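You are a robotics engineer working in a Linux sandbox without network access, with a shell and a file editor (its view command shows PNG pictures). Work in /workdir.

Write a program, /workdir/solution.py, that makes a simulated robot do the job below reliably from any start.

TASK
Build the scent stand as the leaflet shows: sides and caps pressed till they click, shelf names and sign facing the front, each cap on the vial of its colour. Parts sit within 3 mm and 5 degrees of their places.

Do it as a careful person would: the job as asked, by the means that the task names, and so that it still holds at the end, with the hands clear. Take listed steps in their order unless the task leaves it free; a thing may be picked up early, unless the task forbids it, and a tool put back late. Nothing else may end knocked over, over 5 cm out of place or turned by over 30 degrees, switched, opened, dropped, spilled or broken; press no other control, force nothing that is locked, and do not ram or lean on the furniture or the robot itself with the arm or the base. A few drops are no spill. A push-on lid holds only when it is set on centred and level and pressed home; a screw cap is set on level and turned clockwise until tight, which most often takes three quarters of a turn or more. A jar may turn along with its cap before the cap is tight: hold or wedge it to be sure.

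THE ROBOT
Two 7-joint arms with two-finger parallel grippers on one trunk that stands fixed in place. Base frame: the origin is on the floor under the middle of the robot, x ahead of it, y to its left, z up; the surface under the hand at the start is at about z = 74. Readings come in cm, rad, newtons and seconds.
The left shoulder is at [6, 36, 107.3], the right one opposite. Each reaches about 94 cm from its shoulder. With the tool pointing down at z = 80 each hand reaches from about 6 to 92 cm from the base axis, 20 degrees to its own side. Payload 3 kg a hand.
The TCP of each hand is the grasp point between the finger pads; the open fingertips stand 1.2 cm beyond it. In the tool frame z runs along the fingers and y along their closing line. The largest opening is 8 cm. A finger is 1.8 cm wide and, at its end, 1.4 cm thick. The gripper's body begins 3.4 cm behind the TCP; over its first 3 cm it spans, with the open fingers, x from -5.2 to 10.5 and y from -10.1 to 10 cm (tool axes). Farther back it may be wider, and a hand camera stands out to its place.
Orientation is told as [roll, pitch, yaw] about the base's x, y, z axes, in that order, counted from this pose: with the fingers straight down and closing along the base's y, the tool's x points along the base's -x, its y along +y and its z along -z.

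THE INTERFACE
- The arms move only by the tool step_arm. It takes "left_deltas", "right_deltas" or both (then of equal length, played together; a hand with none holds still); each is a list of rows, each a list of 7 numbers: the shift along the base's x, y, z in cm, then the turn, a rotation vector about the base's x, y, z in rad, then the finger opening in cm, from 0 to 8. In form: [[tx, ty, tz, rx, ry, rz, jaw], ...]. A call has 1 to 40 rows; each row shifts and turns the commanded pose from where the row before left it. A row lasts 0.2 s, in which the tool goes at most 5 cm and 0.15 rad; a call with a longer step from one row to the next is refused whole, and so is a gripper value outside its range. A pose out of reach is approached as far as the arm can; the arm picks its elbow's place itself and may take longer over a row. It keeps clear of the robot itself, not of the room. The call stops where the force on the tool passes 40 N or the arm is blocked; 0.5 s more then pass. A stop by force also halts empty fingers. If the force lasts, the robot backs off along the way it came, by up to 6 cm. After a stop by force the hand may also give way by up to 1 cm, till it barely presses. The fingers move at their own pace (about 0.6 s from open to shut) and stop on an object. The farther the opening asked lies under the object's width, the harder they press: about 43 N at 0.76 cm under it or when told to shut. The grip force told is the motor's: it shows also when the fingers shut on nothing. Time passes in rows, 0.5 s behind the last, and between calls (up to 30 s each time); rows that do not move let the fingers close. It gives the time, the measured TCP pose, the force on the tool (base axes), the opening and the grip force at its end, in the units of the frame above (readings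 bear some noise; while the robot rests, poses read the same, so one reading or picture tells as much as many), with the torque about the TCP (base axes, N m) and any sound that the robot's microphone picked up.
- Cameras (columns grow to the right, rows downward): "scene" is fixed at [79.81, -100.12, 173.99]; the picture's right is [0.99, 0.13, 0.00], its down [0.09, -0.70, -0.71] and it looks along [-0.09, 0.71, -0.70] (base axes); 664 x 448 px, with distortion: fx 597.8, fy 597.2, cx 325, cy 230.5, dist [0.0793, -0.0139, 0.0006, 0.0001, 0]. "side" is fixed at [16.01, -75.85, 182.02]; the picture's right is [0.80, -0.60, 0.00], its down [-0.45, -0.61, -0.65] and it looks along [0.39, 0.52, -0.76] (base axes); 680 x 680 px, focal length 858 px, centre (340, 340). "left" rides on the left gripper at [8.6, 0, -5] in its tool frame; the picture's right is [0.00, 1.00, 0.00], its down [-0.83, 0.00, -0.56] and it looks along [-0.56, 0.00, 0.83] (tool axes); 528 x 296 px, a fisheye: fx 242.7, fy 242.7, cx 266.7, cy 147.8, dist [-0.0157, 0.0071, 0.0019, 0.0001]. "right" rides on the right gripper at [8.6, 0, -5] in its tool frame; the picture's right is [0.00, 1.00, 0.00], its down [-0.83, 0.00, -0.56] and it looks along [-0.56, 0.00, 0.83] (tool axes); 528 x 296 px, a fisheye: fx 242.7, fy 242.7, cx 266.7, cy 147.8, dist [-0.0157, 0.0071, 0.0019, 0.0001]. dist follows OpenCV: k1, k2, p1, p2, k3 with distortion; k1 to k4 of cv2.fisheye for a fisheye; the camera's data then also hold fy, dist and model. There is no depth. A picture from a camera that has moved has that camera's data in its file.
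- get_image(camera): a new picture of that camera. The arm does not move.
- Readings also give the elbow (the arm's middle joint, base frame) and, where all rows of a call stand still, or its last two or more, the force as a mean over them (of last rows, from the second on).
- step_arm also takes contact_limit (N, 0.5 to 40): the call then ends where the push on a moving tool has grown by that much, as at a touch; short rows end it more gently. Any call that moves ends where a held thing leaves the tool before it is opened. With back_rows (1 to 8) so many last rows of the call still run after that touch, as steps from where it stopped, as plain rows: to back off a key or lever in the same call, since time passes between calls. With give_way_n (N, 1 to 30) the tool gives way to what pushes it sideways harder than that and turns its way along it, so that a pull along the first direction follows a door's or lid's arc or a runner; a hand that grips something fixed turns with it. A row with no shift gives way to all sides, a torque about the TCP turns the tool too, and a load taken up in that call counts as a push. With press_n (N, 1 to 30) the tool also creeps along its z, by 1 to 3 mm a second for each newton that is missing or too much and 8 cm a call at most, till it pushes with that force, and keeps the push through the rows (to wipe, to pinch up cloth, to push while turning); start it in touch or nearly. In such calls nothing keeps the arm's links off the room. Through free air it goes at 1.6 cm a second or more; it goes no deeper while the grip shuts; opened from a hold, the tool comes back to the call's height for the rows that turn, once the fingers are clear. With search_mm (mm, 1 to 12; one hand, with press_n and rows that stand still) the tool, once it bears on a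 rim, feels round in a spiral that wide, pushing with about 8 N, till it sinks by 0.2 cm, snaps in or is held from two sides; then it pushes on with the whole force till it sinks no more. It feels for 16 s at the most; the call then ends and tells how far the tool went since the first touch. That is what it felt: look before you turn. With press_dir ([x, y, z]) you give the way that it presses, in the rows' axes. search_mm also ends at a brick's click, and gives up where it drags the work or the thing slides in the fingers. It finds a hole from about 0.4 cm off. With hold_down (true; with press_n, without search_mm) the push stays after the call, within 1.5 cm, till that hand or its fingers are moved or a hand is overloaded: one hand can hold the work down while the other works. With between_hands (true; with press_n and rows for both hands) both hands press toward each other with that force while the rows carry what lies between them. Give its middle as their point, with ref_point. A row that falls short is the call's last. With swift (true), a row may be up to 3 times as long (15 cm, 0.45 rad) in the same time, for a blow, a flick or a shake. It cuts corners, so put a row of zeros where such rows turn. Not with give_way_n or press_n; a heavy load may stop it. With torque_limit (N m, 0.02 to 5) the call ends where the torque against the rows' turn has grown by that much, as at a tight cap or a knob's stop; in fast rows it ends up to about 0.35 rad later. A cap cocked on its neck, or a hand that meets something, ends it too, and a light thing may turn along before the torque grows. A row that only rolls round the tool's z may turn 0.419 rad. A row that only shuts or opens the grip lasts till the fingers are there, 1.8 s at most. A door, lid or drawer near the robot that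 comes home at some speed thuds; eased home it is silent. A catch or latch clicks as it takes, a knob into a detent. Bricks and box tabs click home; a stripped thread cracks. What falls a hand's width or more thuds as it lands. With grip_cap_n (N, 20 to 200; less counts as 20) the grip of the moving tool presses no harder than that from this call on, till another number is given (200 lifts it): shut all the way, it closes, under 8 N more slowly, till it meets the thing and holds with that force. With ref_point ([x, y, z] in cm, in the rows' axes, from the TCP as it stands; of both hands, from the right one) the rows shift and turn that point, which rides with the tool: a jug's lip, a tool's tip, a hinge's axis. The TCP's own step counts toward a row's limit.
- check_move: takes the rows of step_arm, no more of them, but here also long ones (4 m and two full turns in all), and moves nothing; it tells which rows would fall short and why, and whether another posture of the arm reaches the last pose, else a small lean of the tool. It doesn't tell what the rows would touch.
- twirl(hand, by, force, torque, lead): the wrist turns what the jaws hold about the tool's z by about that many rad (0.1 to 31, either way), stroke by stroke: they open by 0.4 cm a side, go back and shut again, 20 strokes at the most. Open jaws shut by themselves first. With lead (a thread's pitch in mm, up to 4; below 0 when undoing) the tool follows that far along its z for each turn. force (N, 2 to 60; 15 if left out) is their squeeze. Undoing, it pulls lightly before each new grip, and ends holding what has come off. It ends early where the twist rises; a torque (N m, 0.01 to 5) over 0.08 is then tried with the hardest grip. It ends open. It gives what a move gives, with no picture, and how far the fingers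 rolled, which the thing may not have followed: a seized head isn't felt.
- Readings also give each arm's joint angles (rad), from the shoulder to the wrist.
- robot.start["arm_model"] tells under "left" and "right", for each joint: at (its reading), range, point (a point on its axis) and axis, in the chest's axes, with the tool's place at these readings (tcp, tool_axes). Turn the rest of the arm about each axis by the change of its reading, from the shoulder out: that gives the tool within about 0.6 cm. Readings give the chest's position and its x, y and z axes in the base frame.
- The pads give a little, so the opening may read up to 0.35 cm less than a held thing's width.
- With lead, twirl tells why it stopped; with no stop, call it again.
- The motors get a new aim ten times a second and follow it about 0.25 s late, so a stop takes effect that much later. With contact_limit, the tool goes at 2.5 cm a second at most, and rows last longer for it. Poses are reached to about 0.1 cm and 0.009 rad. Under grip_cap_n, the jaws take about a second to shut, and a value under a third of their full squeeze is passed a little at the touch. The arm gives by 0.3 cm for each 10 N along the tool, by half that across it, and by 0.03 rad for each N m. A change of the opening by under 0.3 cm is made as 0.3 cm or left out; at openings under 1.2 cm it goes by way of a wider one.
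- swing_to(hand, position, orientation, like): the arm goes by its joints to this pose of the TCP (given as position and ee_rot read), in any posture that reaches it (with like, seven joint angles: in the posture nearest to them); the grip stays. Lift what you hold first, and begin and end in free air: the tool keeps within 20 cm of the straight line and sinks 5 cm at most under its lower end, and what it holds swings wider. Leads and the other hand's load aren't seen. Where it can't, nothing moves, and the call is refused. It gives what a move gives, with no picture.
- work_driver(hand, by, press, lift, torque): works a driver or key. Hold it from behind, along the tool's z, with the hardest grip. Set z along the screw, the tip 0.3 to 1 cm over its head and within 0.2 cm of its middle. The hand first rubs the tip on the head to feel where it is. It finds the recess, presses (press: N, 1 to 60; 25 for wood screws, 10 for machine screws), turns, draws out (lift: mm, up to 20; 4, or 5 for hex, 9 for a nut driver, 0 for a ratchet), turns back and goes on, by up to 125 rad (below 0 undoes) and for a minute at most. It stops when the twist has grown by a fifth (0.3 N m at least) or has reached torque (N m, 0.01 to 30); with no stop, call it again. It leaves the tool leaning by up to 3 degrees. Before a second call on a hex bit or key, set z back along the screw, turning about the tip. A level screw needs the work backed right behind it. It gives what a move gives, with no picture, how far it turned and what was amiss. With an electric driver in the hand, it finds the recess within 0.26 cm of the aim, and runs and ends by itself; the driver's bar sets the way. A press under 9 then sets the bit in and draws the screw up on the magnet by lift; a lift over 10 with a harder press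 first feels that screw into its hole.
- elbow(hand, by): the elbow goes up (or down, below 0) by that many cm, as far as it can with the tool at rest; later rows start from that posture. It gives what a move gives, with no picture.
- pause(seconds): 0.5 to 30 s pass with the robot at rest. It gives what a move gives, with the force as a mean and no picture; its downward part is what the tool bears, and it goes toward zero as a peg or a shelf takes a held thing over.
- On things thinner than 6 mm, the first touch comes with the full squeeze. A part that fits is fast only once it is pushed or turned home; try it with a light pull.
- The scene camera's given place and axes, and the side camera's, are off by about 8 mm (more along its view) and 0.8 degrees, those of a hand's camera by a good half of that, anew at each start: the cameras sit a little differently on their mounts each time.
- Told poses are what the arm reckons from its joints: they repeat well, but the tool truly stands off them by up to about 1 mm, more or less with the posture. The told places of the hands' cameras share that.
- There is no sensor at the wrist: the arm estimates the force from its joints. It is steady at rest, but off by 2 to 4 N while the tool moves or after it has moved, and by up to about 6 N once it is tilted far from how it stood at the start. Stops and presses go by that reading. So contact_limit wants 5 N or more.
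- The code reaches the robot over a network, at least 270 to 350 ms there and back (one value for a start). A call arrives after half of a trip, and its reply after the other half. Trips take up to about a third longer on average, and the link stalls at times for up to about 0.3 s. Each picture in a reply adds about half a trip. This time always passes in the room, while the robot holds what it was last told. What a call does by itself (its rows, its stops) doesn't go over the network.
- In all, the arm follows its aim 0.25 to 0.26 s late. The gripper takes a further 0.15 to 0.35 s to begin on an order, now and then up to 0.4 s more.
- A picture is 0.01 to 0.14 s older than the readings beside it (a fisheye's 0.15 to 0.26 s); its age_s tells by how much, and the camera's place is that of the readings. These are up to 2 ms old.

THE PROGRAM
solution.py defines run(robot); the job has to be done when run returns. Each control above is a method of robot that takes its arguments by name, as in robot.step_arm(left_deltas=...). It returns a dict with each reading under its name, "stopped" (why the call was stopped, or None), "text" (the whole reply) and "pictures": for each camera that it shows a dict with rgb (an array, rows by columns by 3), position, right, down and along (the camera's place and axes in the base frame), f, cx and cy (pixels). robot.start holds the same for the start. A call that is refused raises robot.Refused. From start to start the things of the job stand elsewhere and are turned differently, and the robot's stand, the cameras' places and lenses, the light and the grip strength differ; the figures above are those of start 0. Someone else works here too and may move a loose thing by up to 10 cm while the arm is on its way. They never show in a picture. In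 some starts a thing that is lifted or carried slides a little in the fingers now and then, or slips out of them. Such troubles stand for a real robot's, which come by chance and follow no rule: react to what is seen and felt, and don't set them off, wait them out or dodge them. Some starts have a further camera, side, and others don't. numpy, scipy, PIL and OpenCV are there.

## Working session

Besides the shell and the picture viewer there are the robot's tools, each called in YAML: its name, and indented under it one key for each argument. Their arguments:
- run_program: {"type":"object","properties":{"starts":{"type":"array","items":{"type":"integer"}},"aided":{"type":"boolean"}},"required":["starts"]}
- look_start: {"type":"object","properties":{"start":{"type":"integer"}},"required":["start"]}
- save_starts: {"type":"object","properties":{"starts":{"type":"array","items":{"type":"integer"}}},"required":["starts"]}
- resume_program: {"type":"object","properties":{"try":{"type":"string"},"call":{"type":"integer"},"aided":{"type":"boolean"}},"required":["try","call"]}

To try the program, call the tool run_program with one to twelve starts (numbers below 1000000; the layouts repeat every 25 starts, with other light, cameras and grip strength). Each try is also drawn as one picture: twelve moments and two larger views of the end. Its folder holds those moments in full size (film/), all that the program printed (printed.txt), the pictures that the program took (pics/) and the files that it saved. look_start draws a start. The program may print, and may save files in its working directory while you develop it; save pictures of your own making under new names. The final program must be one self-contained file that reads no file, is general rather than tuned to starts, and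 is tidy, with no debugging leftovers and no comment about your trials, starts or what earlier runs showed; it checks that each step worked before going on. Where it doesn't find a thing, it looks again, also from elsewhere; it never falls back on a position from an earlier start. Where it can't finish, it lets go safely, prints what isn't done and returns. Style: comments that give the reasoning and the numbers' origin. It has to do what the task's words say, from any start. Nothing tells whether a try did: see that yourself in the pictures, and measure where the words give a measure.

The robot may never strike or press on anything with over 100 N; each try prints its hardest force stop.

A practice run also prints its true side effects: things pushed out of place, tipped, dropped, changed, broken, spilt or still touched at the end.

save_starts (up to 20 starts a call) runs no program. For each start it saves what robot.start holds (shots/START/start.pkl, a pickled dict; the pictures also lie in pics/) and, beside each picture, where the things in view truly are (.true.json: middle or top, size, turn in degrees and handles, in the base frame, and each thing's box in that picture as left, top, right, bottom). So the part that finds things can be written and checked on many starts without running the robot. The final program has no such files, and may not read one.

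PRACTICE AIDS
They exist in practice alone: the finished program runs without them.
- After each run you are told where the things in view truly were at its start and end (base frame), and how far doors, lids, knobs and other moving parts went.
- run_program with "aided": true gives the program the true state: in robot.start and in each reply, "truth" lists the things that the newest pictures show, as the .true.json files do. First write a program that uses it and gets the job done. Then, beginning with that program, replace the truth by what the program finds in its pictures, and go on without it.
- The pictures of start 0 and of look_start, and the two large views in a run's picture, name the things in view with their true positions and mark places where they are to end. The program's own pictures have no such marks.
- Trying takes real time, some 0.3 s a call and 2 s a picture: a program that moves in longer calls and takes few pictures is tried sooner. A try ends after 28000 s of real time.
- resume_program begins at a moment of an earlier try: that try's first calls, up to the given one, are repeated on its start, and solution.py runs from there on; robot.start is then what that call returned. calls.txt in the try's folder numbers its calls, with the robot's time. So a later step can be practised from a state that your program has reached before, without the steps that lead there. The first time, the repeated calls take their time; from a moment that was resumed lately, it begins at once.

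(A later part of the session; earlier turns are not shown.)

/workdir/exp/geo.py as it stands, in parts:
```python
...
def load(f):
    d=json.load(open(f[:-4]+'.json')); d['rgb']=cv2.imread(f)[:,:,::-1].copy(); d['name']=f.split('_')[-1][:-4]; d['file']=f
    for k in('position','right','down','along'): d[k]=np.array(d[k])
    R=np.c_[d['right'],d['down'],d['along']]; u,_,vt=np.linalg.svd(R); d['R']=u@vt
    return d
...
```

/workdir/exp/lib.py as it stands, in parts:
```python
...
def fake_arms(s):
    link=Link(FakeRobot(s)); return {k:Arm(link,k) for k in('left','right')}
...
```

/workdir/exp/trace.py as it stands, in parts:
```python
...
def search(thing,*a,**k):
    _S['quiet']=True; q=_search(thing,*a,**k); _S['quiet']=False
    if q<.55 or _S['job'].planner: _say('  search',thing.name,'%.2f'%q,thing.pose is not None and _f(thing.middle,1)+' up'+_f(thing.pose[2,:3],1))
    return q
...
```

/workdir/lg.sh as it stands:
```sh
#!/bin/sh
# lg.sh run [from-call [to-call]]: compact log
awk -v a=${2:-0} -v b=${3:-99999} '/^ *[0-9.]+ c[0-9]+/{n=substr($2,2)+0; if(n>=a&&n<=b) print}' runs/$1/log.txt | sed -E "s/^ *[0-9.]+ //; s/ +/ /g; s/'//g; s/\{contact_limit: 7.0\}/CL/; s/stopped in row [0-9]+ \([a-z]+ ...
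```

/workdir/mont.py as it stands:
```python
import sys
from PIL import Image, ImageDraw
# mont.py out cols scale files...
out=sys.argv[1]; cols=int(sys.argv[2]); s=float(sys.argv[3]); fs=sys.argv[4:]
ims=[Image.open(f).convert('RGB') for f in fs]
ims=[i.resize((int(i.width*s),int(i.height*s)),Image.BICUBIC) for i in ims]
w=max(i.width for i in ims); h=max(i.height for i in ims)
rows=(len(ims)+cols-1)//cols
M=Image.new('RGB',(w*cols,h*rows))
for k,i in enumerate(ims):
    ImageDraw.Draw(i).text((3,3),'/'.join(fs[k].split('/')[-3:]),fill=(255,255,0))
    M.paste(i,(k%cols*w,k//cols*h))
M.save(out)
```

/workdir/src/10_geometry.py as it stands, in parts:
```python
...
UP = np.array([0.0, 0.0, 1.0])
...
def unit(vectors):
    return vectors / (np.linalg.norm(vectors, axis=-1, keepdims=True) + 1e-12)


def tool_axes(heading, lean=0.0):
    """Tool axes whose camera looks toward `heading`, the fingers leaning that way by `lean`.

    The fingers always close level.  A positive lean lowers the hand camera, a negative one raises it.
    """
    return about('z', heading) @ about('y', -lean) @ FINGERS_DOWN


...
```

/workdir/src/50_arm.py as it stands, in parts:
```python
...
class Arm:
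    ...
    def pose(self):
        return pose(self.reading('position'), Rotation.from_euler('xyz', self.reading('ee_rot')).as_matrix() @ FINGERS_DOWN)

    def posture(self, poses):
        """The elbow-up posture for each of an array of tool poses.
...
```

```bash
cd /workdir && W=220 ./lg.sh 017_start10 66 80; echo; W=220 ./lg.sh 017_start13 36 56; echo;  W=220 ./lg.sh 017_start3 78 107; echo; W=220 ./lg.sh 017_start2 150 158
```

```text
c66 l {P30, gw2} [70.37 -.11 82.71] F [-1.4 2.3 30.7] open 1.2 heard: snap
c66 == left side short -.31 [heard: snap]
c67 l [70.35 -.08 82.70] F [1.5 -.2 1.6] open 2.8 
c68 l relax [70.36 -.04 82.84] F [1.9 .2 1.2] open 2.8 
c70 fit 70 board+ [.06 -.03 -.01] [0 -.1 .1] s.87/.79 n262
c70 fit 70 left side [-.10 .01 -.16] [-.2 .1 0] s.74/.64 n91
c70 take right side left 1.00 h-37 l40 > h-5 l40 grip[0 2.7 6.8]
c72 fit 72 right side [.12 .28 .04] [0 0 .7] s.84/.78 n45
c74 l CL [70.95 9.46 91.37] F [1.3 .6 1.1] open 2.8 
c75 l [70.91 9.45 91.42] F [1.2 .7 2.1] open 0 
c76 l [70.91 9.45 91.42] F [1.2 .6 2.1] open 2.8 
c76 !! take Trouble the fingers missed the right side
c76 recover right side
c77 seek right side

c36 {board: [-10.3, 21.4], brown shelf: [-.2, 3.4], pink shelf: [.0, 7.2], cream shelf: [6.3, -.4], sign: [-.6, 4.0]} [[.002 .112 .645 -.011 -.001 -.005], [-.132 .350 -.211 -.002 -.001 -.004]]
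c36 {board: [68.6 1.0]-89, rack: [59.4 38.2]-84, left side: [59.7 35.2]-84, right side: [59.1 41.2]-84, brown shelf: [62.6 26.9]-4, pink shelf: [86.0 1.2]-100, cream shelf: [75.0 17.3]3, sign: [73.4 -13.6]180, orange via
c36 take pink shelf left .19 h-10 l24 > h-45 l24 grip[-8.1 -.3 2.4]
c38 fit 38 pink shelf [.02 .04 -.03] [0 0 .1] s1.00/1.00 n211
c40 l CL [87.18 9.26 76.47] F [.2 -.6 0] open 6.8 
c41 l [87.17 9.32 76.55] F [0 .4 1.9] open 5.55 
c42 set_down pink shelf left .19 h-10 l24 > h-45 l24 grip[-8.1 -.3 2.4]
c44 held 44 pink shelf [.09 0 .20] [-.5 10.8 2.1] s.57 TRUE off[-.34 .24 -.34] tilt 3
c46 l CL [53.10 15.99 76.75] F [.8 -1.4 4.0] open 5.38 
c47 l [53.05 15.98 76.61] F [.7 -1.0 1.1] open 6.88 
c49 fit 49 pink shelf [-.06 -.17 0] [0 0 -.9] s.64/.58 n265
c49 take sign left 1.00 h180 l-25 > h-90 l-25 grip[3.0 0 3.6]
c51 fit 51 sign [-.11 .03 0] [0 0 .1] s1.00/1.00 n31
c53 l CL [65.91 -6.22 83.74] F [.4 -.4 -.8] open 3.17 
c54 l [65.89 -6.26 83.76] F [.8 -.4 -1.2] open 0 
c55 l [65.88 -6.27 83.76] F [.9 -.3 -.9] open 3.2 
c55 !! take Trouble the fingers missed the sign
c55 recover sign
c56 seek sign

c79 fit 79 board+ [-.02 .04 -.04] [0 .1 0] s.87/.84 n411
c79 fit 79 left side [-.06 .02 0] [-.4 -1.0 0] s.95/.95 n114
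c79 take right side left .94 h154 l-45 > h-180 l-45 grip[0 2.7 6.8]
c81 fit 81 right side [.02 -.11 -.05] [0 0 0] s.90/.81 n87
c83 l CL [76.09 37.25 82.38] F [1.0 -.8 -.9] open 2.81 
c84 l [76.09 37.23 82.40] F [1.2 -.7 -.9] open 1.2 
c85 insert right side left .94 h154 l-45 > h-180 l-45 grip[0 2.7 6.8]
c87 held 87 right side [-.12 .02 .09] [0 0 .2] s.77 TRUE off[.04 -.02 0] tilt 1
c87 fit 87 board+ [-.12 -.04 .08] [0 0 0] s.97/.93 n355
c89 held 89 right side [0 0 0] [0 0 0] s.85 TRUE off[-.03 -.05 .20] tilt 1
c89 fit 89 board+ [.06 .07 0] [.1 -.1 .1] s.97/.94 n341
c91 held 91 right side [0 0 0] [0 .0 0] s.84 TRUE off[.02 .03 .22] tilt 1
c91 fit 91 board+ [-.05 -.05 .06] [0 0 0] s.96/.93 n340
c93 l CL [74.85 13.37 96.49] F [.5 -1.2 -2.1] open 1.2 
c94 l {P8, gw2} [74.88 13.31 94.39] F [1.0 -.3 -1.7] open 1.2 
c95 l {P10, search_mm: 4} [74.86 13.27 86.35] F [1.5 0 .6] open 1.2 
c96 l {P30, gw2} [74.83 13.29 83.58] F [-.1 -1.3 30.0] open 1.2 
c96 == right side short .69 []
c97 l [74.86 13.32 83.56] F [-.2 -1.0 .1] open 2.81 
c98 l relax [74.87 13.29 83.70] F [.6 -.2 0] open 2.81 
c100 fit 100 board+ [.02 -.04 -.08] [-.2 0 .1] s.61/.65 n435
c100 fit 100 right side [.43 .27 -.43] [-.2 .3 .8] s.12/.12 n126
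c100 take brown shelf left 1.00 h5 l-5 > h-90 l-5 grip[.1 0 1.5]
c102 fit 102 brown shelf [-.04 .46 -.01] [0 0 -2.3] s.62/.63 n37
c104 l CL [73.91 14.07 88.77] F [1.8 -.1 -.2] open 6.0 
c105 l [73.90 14.07 88.77] F [1.8 -.2 -.3] open 0 
c106 l [73.90 14.07 88.77] F [1.9 -.2 -.1] open 6.05 
c106 !! take Trouble the fingers missed the brown shelf
c106 recover brown shelf
c107 seek brown shelf

c150 l [64.81 -10.33 91.71] F [.7 .2 .4] open 3.2 
c152 fit 152 board+ [.04 -.02 .06] [.1 .1 .1] s.89/.81 n525
c152 fit 152 sign [-.18 .04 -.03] [-.1 -.4 .2] s.99/.99 n96
c152 take orange vial right .80 h15 l20 > h-150 l20 grip[-.2 0 4.0]
c155 fit 155 orange vial [-.14 -.13 .02] [0 .0 0] s.76/.71 n42
c157 r CL [87.09 -23.61 80.11] F [-.2 1.0 .2] open 4.38 stopped in row 6 (right hand): the arm was blocked (forearm on something outside)
c157 !! take Trouble the right arm stopped in row 6 (right hand): the arm was blocked (forearm on something outside); the commanded pose is now the measured one
c157 recover orange vial
c158 seek orange vial
```

```bash
cd /workdir && cat > solution.py <<'EOF'
def run(robot):
    s=robot.start
    print(s.get('text'))
    if 'arm_model' in s: print(s['arm_model']['left']['range'])
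EOF
python - <<'EOF'
import pickle,numpy as np
s=pickle.load(open('/workdir/shots/12/start.pkl','rb'))
for k,v in s['arm_model']['left'].items(): print(k,np.round(v,3).tolist())
print(np.round(s['arm_model']['right']['range'],3).tolist())
print(s['chest position'],s['chest axes'])
EOF
```

```text
at [0.357, 0.085, 0.099, 2.167, -0.009, 0.892, 0.461]
range [[-2.862, 2.862], [-1.728, 1.728], [-2.862, 2.862], [0.105, 3.037], [-2.862, 2.862], [-0.576, 3.124], [-3.648, 2.077]]
point [[6.0, 36.0, 0.0], [6.0, 36.0, 0.0], [8.52, 35.06, 31.49], [15.9, 31.44, 30.79], [47.29, 15.9, 13.03], [47.29, 15.9, 13.03], [55.15, 11.98, 2.32]]
axis [[0.0, 0.0, -1.0], [0.349, 0.937, 0.0], [-0.08, 0.03, -0.996], [0.44, 0.898, -0.008], [-0.696, 0.346, 0.629], [0.445, 0.896, -0.001], [0.002, 0.0, 1.0]]Traceback (most recent call last):
  File "<stdin>", line 3, in <module>
    return _wrapfunc(a, 'round', decimals=decimals, out=out)
    return _wrapit(obj, method, *args, **kwds)
    result = getattr(arr, method)(*args, **kwds)
numpy._core._exceptions._UFuncOutputCastingError: Cannot cast ufunc 'multiply' output from dtype('float64') to dtype('bool') with casting rule 'same_kind'
```

resume_program:
  try: "017_start12"
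  call: 43

```text
start 12: the program ran to its end; ended at 140 s after 0 calls; force stops 0; side effects: sc side2 is still touched; picture: runs/018_start12/film.png
truly, at the start (base frame, cm): stand board middle [53.4, -7.6, 74.9], turned 12.0 degrees; brown shelf middle [66.1, 15.5, 74.9], turned -5.0 degrees; orange vial middle [83.1, -33.5, 76.9], turned 1.0 degrees; blue vial middle [69.8, -29.2, 76.9], turned 9.0 degrees; pink shelf middle [76.7, -9.1, 74.9], turned -96.0 degrees; red vial middle [69.5, -42.0, 76.9], turned -22.0 degrees; purple vial middle [77.2, -43.1, 76.9], turned -17.0 degrees; cream shelf middle [70.7, 8.1, 74.9], turned 0.0 degrees; yellow vial middle [77.4, -36.2, 76.9], turned 9.0 degrees; green vial middle [76.4, -30.0, 76.9], turned -12.0 degrees; name board middle [67.0, -23.0, 76.1], turned 180.0 degrees; stepped side middle [75.3, 31.1, 82.5], turned -121.0 degrees; stepped side middle [72.3, 26.0, 82.5], turned -121.0 degrees; orange cap middle [49.1, -26.0, 74.9], turned -91.0 degrees; blue cap middle [62.7, -42.7, 74.9], turned -106.0 degrees; red cap middle [63.7, -28.4, 74.9], turned -84.0 degrees
truly, at the end (base frame, cm): stand board middle [53.4, -7.6, 74.9], turned 12.0 degrees; brown shelf middle [66.1, 15.5, 74.9], turned -5.0 degrees; orange vial middle [83.1, -33.5, 76.9], turned 1.0 degrees; blue vial middle [69.8, -29.2, 76.9], turned 9.0 degrees; pink shelf middle [76.7, -9.1, 74.9], turned -96.0 degrees; red vial middle [69.5, -42.0, 76.9], turned -22.0 degrees; purple vial middle [77.2, -43.1, 76.9], turned -17.0 degrees; cream shelf middle [70.7, 8.1, 74.9], turned 0.0 degrees; yellow vial middle [77.4, -36.2, 76.9], turned 9.0 degrees; green vial middle [76.4, -30.0, 76.9], turned -12.0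 degrees; name board middle [67.0, -23.0, 76.1], turned 180.0 degrees; stepped side middle [75.3, 31.1, 82.5], turned -121.0 degrees; stepped side middle [60.7, 11.9, 90.1], turned -71.0 degrees; orange cap middle [49.1, -26.0, 74.9], turned -91.0 degrees; blue cap middle [62.7, -42.7, 74.9], turned -106.0 degrees; red cap middle [63.7, -28.4, 74.9], turned -84.0 degrees
t: 140.0
left_position: [62.98, 12.66, 89.06]
left_ee_rot: [0.079, 0.48, -2.775]
left_contact_force: [-0.4, -1.0, -0.6]
left_wrist_torque: [0.06, 0.01, 0.1]
left_opening: 1.2
left_grasp_force: 36.1
left_joint angles: [0.735, 0.703, -0.271, 1.541, 2.859, -0.574, 1.117]
left_elbow: [27.1, 19.91, 126.3]
left hand out of reach, approached as far as the arm can: row 10 (row 10: joint 5, 6 at its end (1 is at the shoulder); short by 1.8 cm and 0.105 rad)
right_position: [27.93, -58.04, 111.91]
right_ee_rot: [-0.004, 0.0, 0.002]
right_contact_force: [0.7, 0.1, -0.5]
right_wrist_torque: [-0.05, 0.2, 0.04]
right_opening: 8.0
right_grasp_force: 0.1
right_joint angles: [-0.911, -0.805, 0.103, 2.649, 0.073, 1.293, -0.862]
right_elbow: [-3.8, -22.01, 135.11]
left joints allow a turn about the tool's z of: [4.887, -0.873]
chest position: [0.0, -0.01, 107.29]
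chest axes: [[1.0, -0.0001, 0.0], [0.0001, 1.0, 0.0001], [0.0, -0.0001, 1.0]]
[[-2.86234, 2.86234], [-1.72788, 1.72788], [-2.86234, 2.86234], [0.10472, 3.03687], [-2.86234, 2.86234], [-0.57596, 3.12414], [-3.64774, 2.07694]]
```

```bash
cd /workdir && W=200 ./lg.sh 017_start9 36 100 | grep -v relax | cut -c1-150; echo; W=200 ./lg.sh 017_start7 112 130
```

```text
c36 {board: [-15.8, 20.6], brown shelf: [5.0, -.4], pink shelf: [.0, 6.9], cream shelf: [6.2, -.6], sign: [-.7, 6.2]} [[-.070 -.073 .690 -.006 -.001 -
c36 {board: [61.8 -2.2]-93, rack: [69.5 35.4]-88, left side: [69.6 32.4]-88, right side: [69.4 38.3]-88, brown shelf: [64.1 22.5]11, pink shelf: [77.5
c36 take left side left 1.00 h2 l0 > h-3 l-0 grip[0 7.8 12.4]
c38 fit 38 left side [.05 -.03 .02] [0 0 .3] s.92/.91 n75
c40 l CL [77.40 32.61 88.01] F [-.1 .5 .3] open 2.79 
c41 l [77.41 32.62 88.01] F [-.2 .5 .4] open 1.19 
c42 insert left side left 1.00 h2 l0 > h-3 l-0 grip[0 7.8 12.4]
c44 held 44 left side [0 .00 0] [0 0 0] s.86 TRUE off[0 -.02 .06] tilt 0
c44 fit 44 board [.09 -.02 -.05] [0 .0 -.1] s.99/.99 n152
c46 l CL [70.16 5.85 88.23] F [.2 -.6 4.7] open 1.19 
c47 l {P30, gw2} [70.17 5.80 88.21] F [-.5 -.1 29.6] open 1.19 
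c47 == left side short .05 []
c48 l [70.21 5.82 88.20] F [-.7 -.1 -.6] open 2.79 
c51 fit 51 board+ [.02 .02 .08] [.1 .1 -.2] s.89/.86 n212
c51 fit 51 left side [0 0 .03] [-.4 -.1 -.2] s.90/.75 n60
c51 take right side left 1.00 h2 l30 > h-3 l30 grip[0 2.7 6.8]
c53 fit 53 right side [.09 -.06 -.01] [0 0 -.1] s.77/.52 n78
c55 l CL [72.25 38.33 82.43] F [-1.3 -.6 .1] open 2.79 
c56 l [72.27 38.43 82.42] F [-.9 1.0 0] open 1.19 
c57 insert right side left 1.00 h2 l30 > h-3 l30 grip[0 2.7 6.8]
c60 held 60 right side [0 0 0] [0 0 0] s.74 TRUE off[-.14 -.02 -.01] tilt 0
c60 fit 60 board+ [0 .21 -.04] [.1 .2 -.3] s.89/.86 n209
c62 l CL [64.17 -10.78 82.74] F [-1.0 -.5 .8] open 1.19 TOUCH
c63 l {P30, gw2} [64.11 -10.86 82.63] F [.6 .8 28.8] open 1.19 heard: snap
c63 == right side short .05 [heard: snap]
c64 l [64.08 -10.86 82.62] F [.2 .2 -.9] open 2.79 
c67 fit 67 board+ [-.19 -.15 -.01] [-.1 .1 0] s.89/.91 n311
c67 fit 67 right side [-.07 .01 .01] [.1 -.9 .5] s.81/.79 n79
c67 take brown shelf left 1.00 h11 l-5 > h-94 l-5 grip[.1 0 1.5]
c69 fit 69 brown shelf [.03 -.03 .03] [0 -.1 0] s.91/.85 n204
c71 l CL [64.21 22.62 77.08] F [-.3 .5 1.0] open 5.98 TOUCH
c71 !! take Trouble the left arm stopped in row 5 (left hand): the force on the tool changed by as much as was asked; the commanded pose now lies on t
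c71 recover brown shelf
c72 seek brown shelf
c83 search brown shelf .78 [55.2 23.5 74.9] up[0 .0 1.0]
c85 take brown shelf left 1.00 h11 l-10 > h-94 l-10 grip[.1 0 1.6]
c88 fit 88 brown shelf [-.08 .04 .04] [0 -.1 .1] s.90/.88 n207
c90 l CL [55.30 23.54 75.64] F [.3 .4 1.6] open 5.98 
c91 l [55.27 23.55 75.59] F [-.1 .5 -.1] open 4.79 
c92 insert brown shelf left 1.00 h11 l-10 > h-94 l-10 grip[.1 0 1.6]
c94 held 94 brown shelf [0 .00 0] [0 0 0] s.66 TRUE off[-.01 -.12 -.03] tilt 0
c94 fit 94 board+ [.05 -.03 .04] [.1 0 .1] s.78/.65 n148
c96 l CL [55.69 -1.89 79.69] F [.3 1.6 -.2] open 4.79 TOUCH
c97 l {P8, gw2} [55.68 -1.94 79.21] F [-1.5 2.4 3.7] open 4.79 
c97 == brown shelf short -.08 []
c98 l [55.68 -1.94 79.20] F [-.4 1.2 -.7] open 5.98 

c113 l CL [55.44 7.22 76.13] F [-.3 -1.8 .1] open 6.88 
c114 l [55.43 7.23 76.15] F [-.2 -1.8 .2] open 5.64 
c115 insert cream shelf left .60 h-87 l-4 > h176 l-4 grip[-8.1 -.1 2.2]
c117 held 117 cream shelf [-.10 .03 .04] [.1 -2.3 .5] s.66 TRUE off[.11 .08 -.01] tilt 1
c117 fit 117 board+ [-.10 -.03 0] [-.1 -.1 -.6] s.83/.81 n398
c119 held 119 cream shelf [-.06 0 .42] [.3 -14.2 -.4] s.28 TRUE off[.52 .07 -1.55] tilt 35
c119 fit 119 board+ [.27 -.18 .06] [-.1 0 .4] s.48/.50 n253
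c121 held 121 cream shelf [-.01 0 .06] [-.3 6.3 -.3] s.41 TRUE off[.90 .04 .68] tilt 47
c121 fit 121 board+ [.38 -.02 -.04] [0 -.1 .7] s.80/.71 n136
c123 l CL [66.62 -1.10 87.87] F [-3.5 -1.9 .6] open 5.71 TOUCH
c124 l {P8, gw2} [66.54 -.99 87.71] F [-2.7 1.1 6.0] open 5.71 
c125 l {P10, search_mm: 4} [65.98 -.90 87.10] F [-1.3 -.2 -.1] open 5.71 stopped in row 6 (left hand): it sank and bears again, or is held from two sides went since the first touch: [-.55, .1, -.6]
c125 == cream shelf short .72 []
c126 l [65.98 -.92 87.10] F [-1.2 -.7 0] open 6.81 
c127 l relax [65.97 -.93 87.21] F [-.8 -.8 .6] open 6.81 
c129 fit 129 board+ [.46 0 -.08] [-.2 -.1 -.1] s.85/.76 n593
c129 fit 129 cream shelf [0 0 -.01] [-.5 .6 .1] s.89/.80 n253
c129 take sign right 1.00 h90 l-25 > h-94 l-25 grip[0 .0 3.6]
```

```bash
cd /workdir && ls runs/017_start2/film | head -20; python mont.py v/a.png 2 0.9 $(ls runs/017_start2/film/* | sed -n '11p') $(ls runs/017_start8/film/* | sed -n '12p') $(ls runs/017_start1/film/* | sed -n '12p') $(ls runs/017_start9/film/* | sed -n '12p')
```

```text
00_0s.png
01_18s.png
02_75s.png
03_100s.png
04_135s.png
05_158s.png
06_208s.png
07_252s.png
08_316s.png
09_371s.png
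10_460s.png
11_522s.png
```

View /workdir/v/a.png

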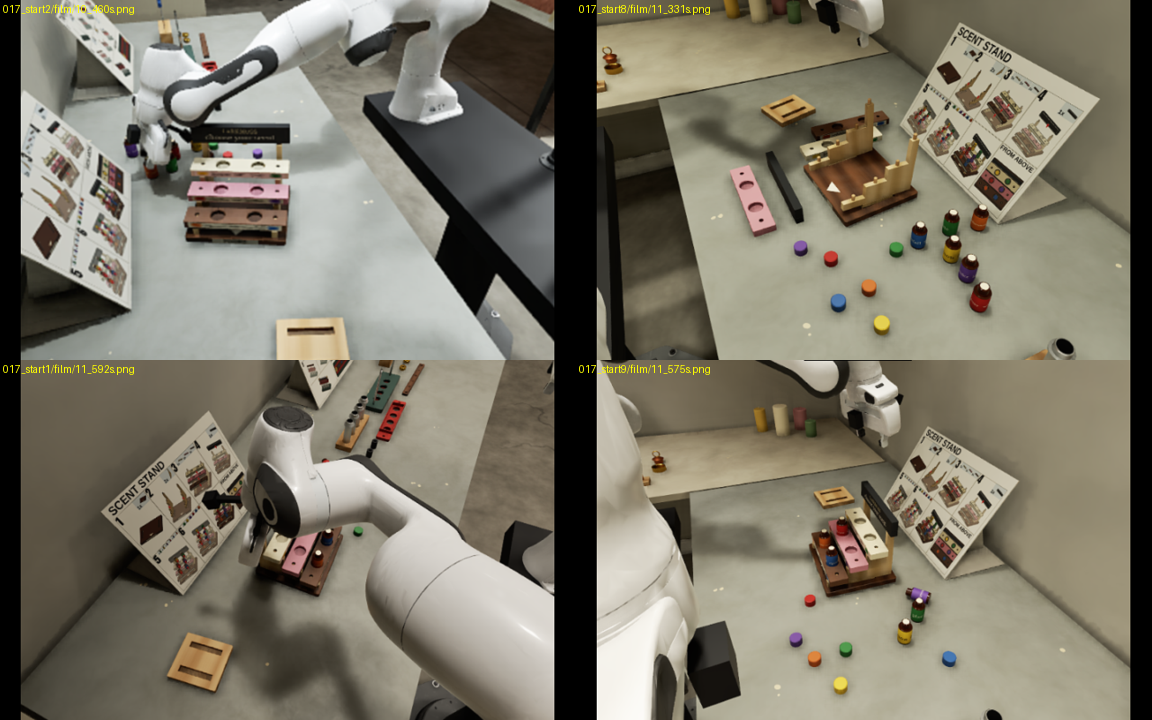

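```bash
cd /workdir && cat exp/t_plan.py && python - <<'EOF'
from exp.lib import *
# where the failing stances lie relative to the forearm
for s,name,p,h,l in [(12,'pick',(74.4,24.5,82.4),149,-50),(12,'place',(45.5,-6.7,82.6),-78,-50),(10,'place',(70.4,-.1,82.7),-5,40),(13,'set',(53,16,76.7),-45,24),(3,'pick',(76.1,37.2,82.4),154,-45),(3,'place',(71,-11.5,82.6),180,-45),(9,'ok',(72.3,38.3,82.4),2,30),(9,'ok',(64.1,-10.8,82.6),-3,30)]:
    a=fake_arms(s)['left']; T=pose(p,tool_axes(h,l)); P=a.posture(T[None]); z=T[:3,2]
    out=unit(P.wrist[0]-a.shoulder); hinge=unit(np.cross(UP,out))
    span=np.linalg.norm(P.wrist[0]-a.shoulder); upward=unit(UP-out*out[2]); droop=np.arccos((span**2+a.fore**2-a.upper**2)/(2*span*a.fore)); f=out*np.cos(droop+a.fore_skew)-upward*np.sin(droop+a.fore_skew)
    print(s,name,'under %.2f side %.2f bend %.2f spare %.1f'%(z@np.cross(hinge,f),z@hinge,P.bend[0],P.spare[0]))
EOF
```

```text
from exp.lib import *
class R:
    clutter=np.full((87,133),74.)
    def over_table(p,m): return p[...,0]>R.edge+m
for s in map(int,sys.argv[1:]):
    arms=fake_arms(s); kit=true_kit(s); P=Planner(list(arms.values()),R); T=[t for t in kit.values() if t.pose is not None]; out=[]; t0=time.time()
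    R.edge=kit['pink shelf'].pose[0,3]+7-61; parts=T[2:]
    def n(t): return t.name[:2]+t.kind[:3]
    for i,t in enumerate(parts):
        O=[o for o in T if o is not t]; then=[o for o in T if o not in parts[:i+1]]+[e.at(e.home) for e in parts[:i]]
        now,later=(P.stances(t,o,grips_for(t))[1].max() for o in(O,then))
        if later<min(.5,now):
            p=P.staging(t,O,then,t.home); out.append('early %s %.2f>%.2f %s'%(n(t),later,now,p and '%.2f(%.0f,%.0f)'%(p.score,*p.goal[:2,3])))
            if p: t.pose=p.goal
    for t in parts:
        O=[o for o in T if o is not t]; p=P.plan(t,t.home,O)
        if p is None or p.score<=.35:
            d=P.staging(t,O,O,t.home); out.append('%s:%s via %s'%(n(t),p and '%.2f'%p.score,d and '%.2f'%d.score))
        elif p.score<.55 or p.grip.flaw>.2 and t.kind in('side','shelf'): out.append('%s:%s%.2f%s'%(n(t),p.arm.side[0],p.score,'f%.2f'%p.grip.flaw if t.kind in('side','shelf') else ''))
        t.pose=t.home; t.mounted=True
    b=kit['board'].pose; print(s,round(heading_of(b[:3,0])),*out,'%.0fs'%(time.time()-t0),sep=' | ')
12 pick under -0.17 side -0.27 bend 0.32 spare 14.9
12 place under 0.93 side 0.31 bend 1.74 spare 5.5
10 place under 0.11 side 0.24 bend 0.26 spare 10.2
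13 set under 0.10 side -0.14 bend 0.17 spare 21.5
3 pick under -0.05 side -0.31 bend 0.32 spare 14.1
3 place under 0.13 side 0.43 bend 0.46 spare 6.8
9 ok under 0.35 side -0.00 bend 0.36 spare 8.3
9 ok under 0.26 side 0.29 bend 0.40 spare 11.5
```

```bash
cd /workdir && cat > exp/t_stat.py <<'EOF'
import re,sys,glob,numpy as np,collections
S=collections.defaultdict(list)
for f in sorted(glob.glob('/workdir/runs/%s_start*/log.txt'%sys.argv[1])):
    state=None; s=f.split('start')[1].split('/')[0]
    for l in open(f):
        w=l.split()
        if len(w)>2 and w[2] in('take','insert','set_down','seek'): state=w[2]
        if '==' in w: state='after'; short=float(re.search(r'short (\S+)',l).group(1))
        m=re.search(r'fit (\d+) (.*?) \[(.*?)\] \[(.*?)\] s(\S+)/(\S+) n(\d+)',l)
        if m:
            kind=m.group(2).split()[-1]; d=np.array(m.group(3).split(),float); r=np.array(m.group(4).split(),float)
            S[state,kind].append((np.hypot(*d[:2]),abs(d[2]),np.abs(r).max(),float(m.group(5)),float(m.group(6)),int(m.group(7)),int(s),int(m.group(1))))
for k,v in sorted(S.items(),key=str):
    v=np.array(v); print(k,len(v),'xy %s z %s rot %s | s %s w %s n %s'%(*[np.round(np.percentile(v[:,i],[50,90,100]),2) for i in range(3)],*[np.round(np.percentile(v[:,i],[0,10,50]),2) for i in (3,4,5)]))
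EOF
python exp/t_stat.py 017; ls runs/017_start9/pics | tail -22 | tr '\n' ' '
```

```text
('after', 'board+') 101 xy [0.04 0.09 0.46] z [0.02 0.08 0.15] rot [0.1 0.3 1.4] | s [0.   0.71 0.82] w [0.   0.65 0.75] n [  0. 264. 518.]
('after', 'cap') 24 xy [0.08 0.11 0.2 ] z [0.04 0.19 0.25] rot [0.9  1.44 2.7 ] | s [0.64 0.72 0.86] w [0.6  0.64 0.8 ] n [11.  13.3 27. ]
('after', 'shelf') 21 xy [0.08 0.11 0.14] z [0.04 0.12 0.19] rot [0.7 1.3 2. ] | s [0.67 0.72 0.81] w [0.54 0.59 0.72] n [134. 148. 238.]
('after', 'side') 20 xy [0.04 0.14 0.51] z [0.07 0.21 0.43] rot [0.4  1.01 1.3 ] | s [0.   0.11 0.87] w [0.   0.11 0.77] n [ 0.  54.  95.5]
('after', 'sign') 7 xy [0.06 0.19 0.2 ] z [0.03 0.09 0.09] rot [0.4  0.94 1.3 ] | s [0.94 0.96 1.  ] w [0.94 0.96 1.  ] n [63.  69.6 84. ]
('after', 'vial') 29 xy [0.13 0.23 0.27] z [0.11 0.15 0.29] rot [0.6 0.9 1.1] | s [0.67 0.72 0.8 ] w [0.54 0.58 0.69] n [21. 23. 33.]
('insert', 'board') 15 xy [0.11 0.16 0.22] z [0.04 0.07 0.29] rot [0.1  0.26 0.3 ] | s [0.84 0.86 0.94] w [0.72 0.82 0.9 ] n [ 95.  105.8 186. ]
('insert', 'board+') 103 xy [0.08 0.19 0.38] z [0.04 0.08 0.12] rot [0.2 0.3 0.8] | s [0.   0.7  0.83] w [0.   0.64 0.75] n [  0. 158. 411.]
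('insert', 'shelf') 32 xy [0.02 0.05 0.08] z [0.01 0.02 0.02] rot [0.1  0.19 0.6 ] | s [0.   0.59 0.81] w [0.   0.54 0.72] n [  0.   84.7 147.5]
('insert', 'vial') 27 xy [0.05 0.09 0.11] z [0.   0.01 0.01] rot [0. 0. 0.] | s [0.57 0.71 0.78] w [0.49 0.61 0.7 ] n [18.  19.6 31. ]
('set_down', 'cap') 1 xy [0.06 0.06 0.06] z [0. 0. 0.] rot [0. 0. 0.] | s [0.78 0.78 0.78] w [0.73 0.73 0.73] n [36. 36. 36.]
('set_down', 'shelf') 9 xy [0.16 0.2  0.22] z [0. 0. 0.] rot [0.3  1.02 1.5 ] | s [0.64 0.66 0.75] w [0.57 0.58 0.67] n [241.  260.2 285. ]
('set_down', 'sign') 5 xy [0.07 0.15 0.17] z [0. 0. 0.] rot [0.1 0.3 0.3] | s [0.92 0.93 0.96] w [0.52 0.54 0.94] n [55.  72.2 98. ]
('set_down', 'vial') 1 xy [0.03 0.03 0.03] z [0. 0. 0.] rot [0. 0. 0.] | s [0.76 0.76 0.76] w [0.77 0.77 0.77] n [58. 58. 58.]
('take', 'cap') 25 xy [0.07 0.12 0.14] z [0.02 0.04 0.05] rot [0. 0. 0.] | s [0.65 0.77 0.86] w [0.51 0.73 0.82] n [27. 27. 29.]
('take', 'shelf') 38 xy [0.08 0.17 0.85] z [0.03 0.08 0.1 ] rot [0.1 0.3 2.3] | s [0.58 0.65 0.82] w [0.31 0.62 0.78] n [ 37.  182.  260.5]
('take', 'side') 24 xy [0.09 0.2  0.68] z [0.04 0.08 0.11] rot [0.1  0.61 0.8 ] | s [0.59 0.78 0.89] w [0.47 0.57 0.81] n [42. 65. 91.]
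('take', 'sign') 15 xy [0.09 0.11 0.12] z [0.02 0.06 0.08] rot [0.1  0.16 0.2 ] | s [0.8  0.84 0.96] w [0.54 0.8  0.96] n [31. 73. 98.]
('take', 'vial') 38 xy [0.09 0.19 0.28] z [0.04 0.06 0.09] rot [0. 0. 0.] | s [0.22 0.6  0.76] w [0.18 0.55 0.7 ] n [22.  29.1 39. ]
247_right.json 247_right.png 249_right.json 249_right.png 251_right.json 251_right.png 253_right.json 253_right.png 255_right.json 255_right.png 258_right.json 258_right.png 261_left.json 261_left.png 263_left.json 263_left.png 265_left.json 265_left.png 267_left.json 267_left.png 269_left.json 269_left.png 
```

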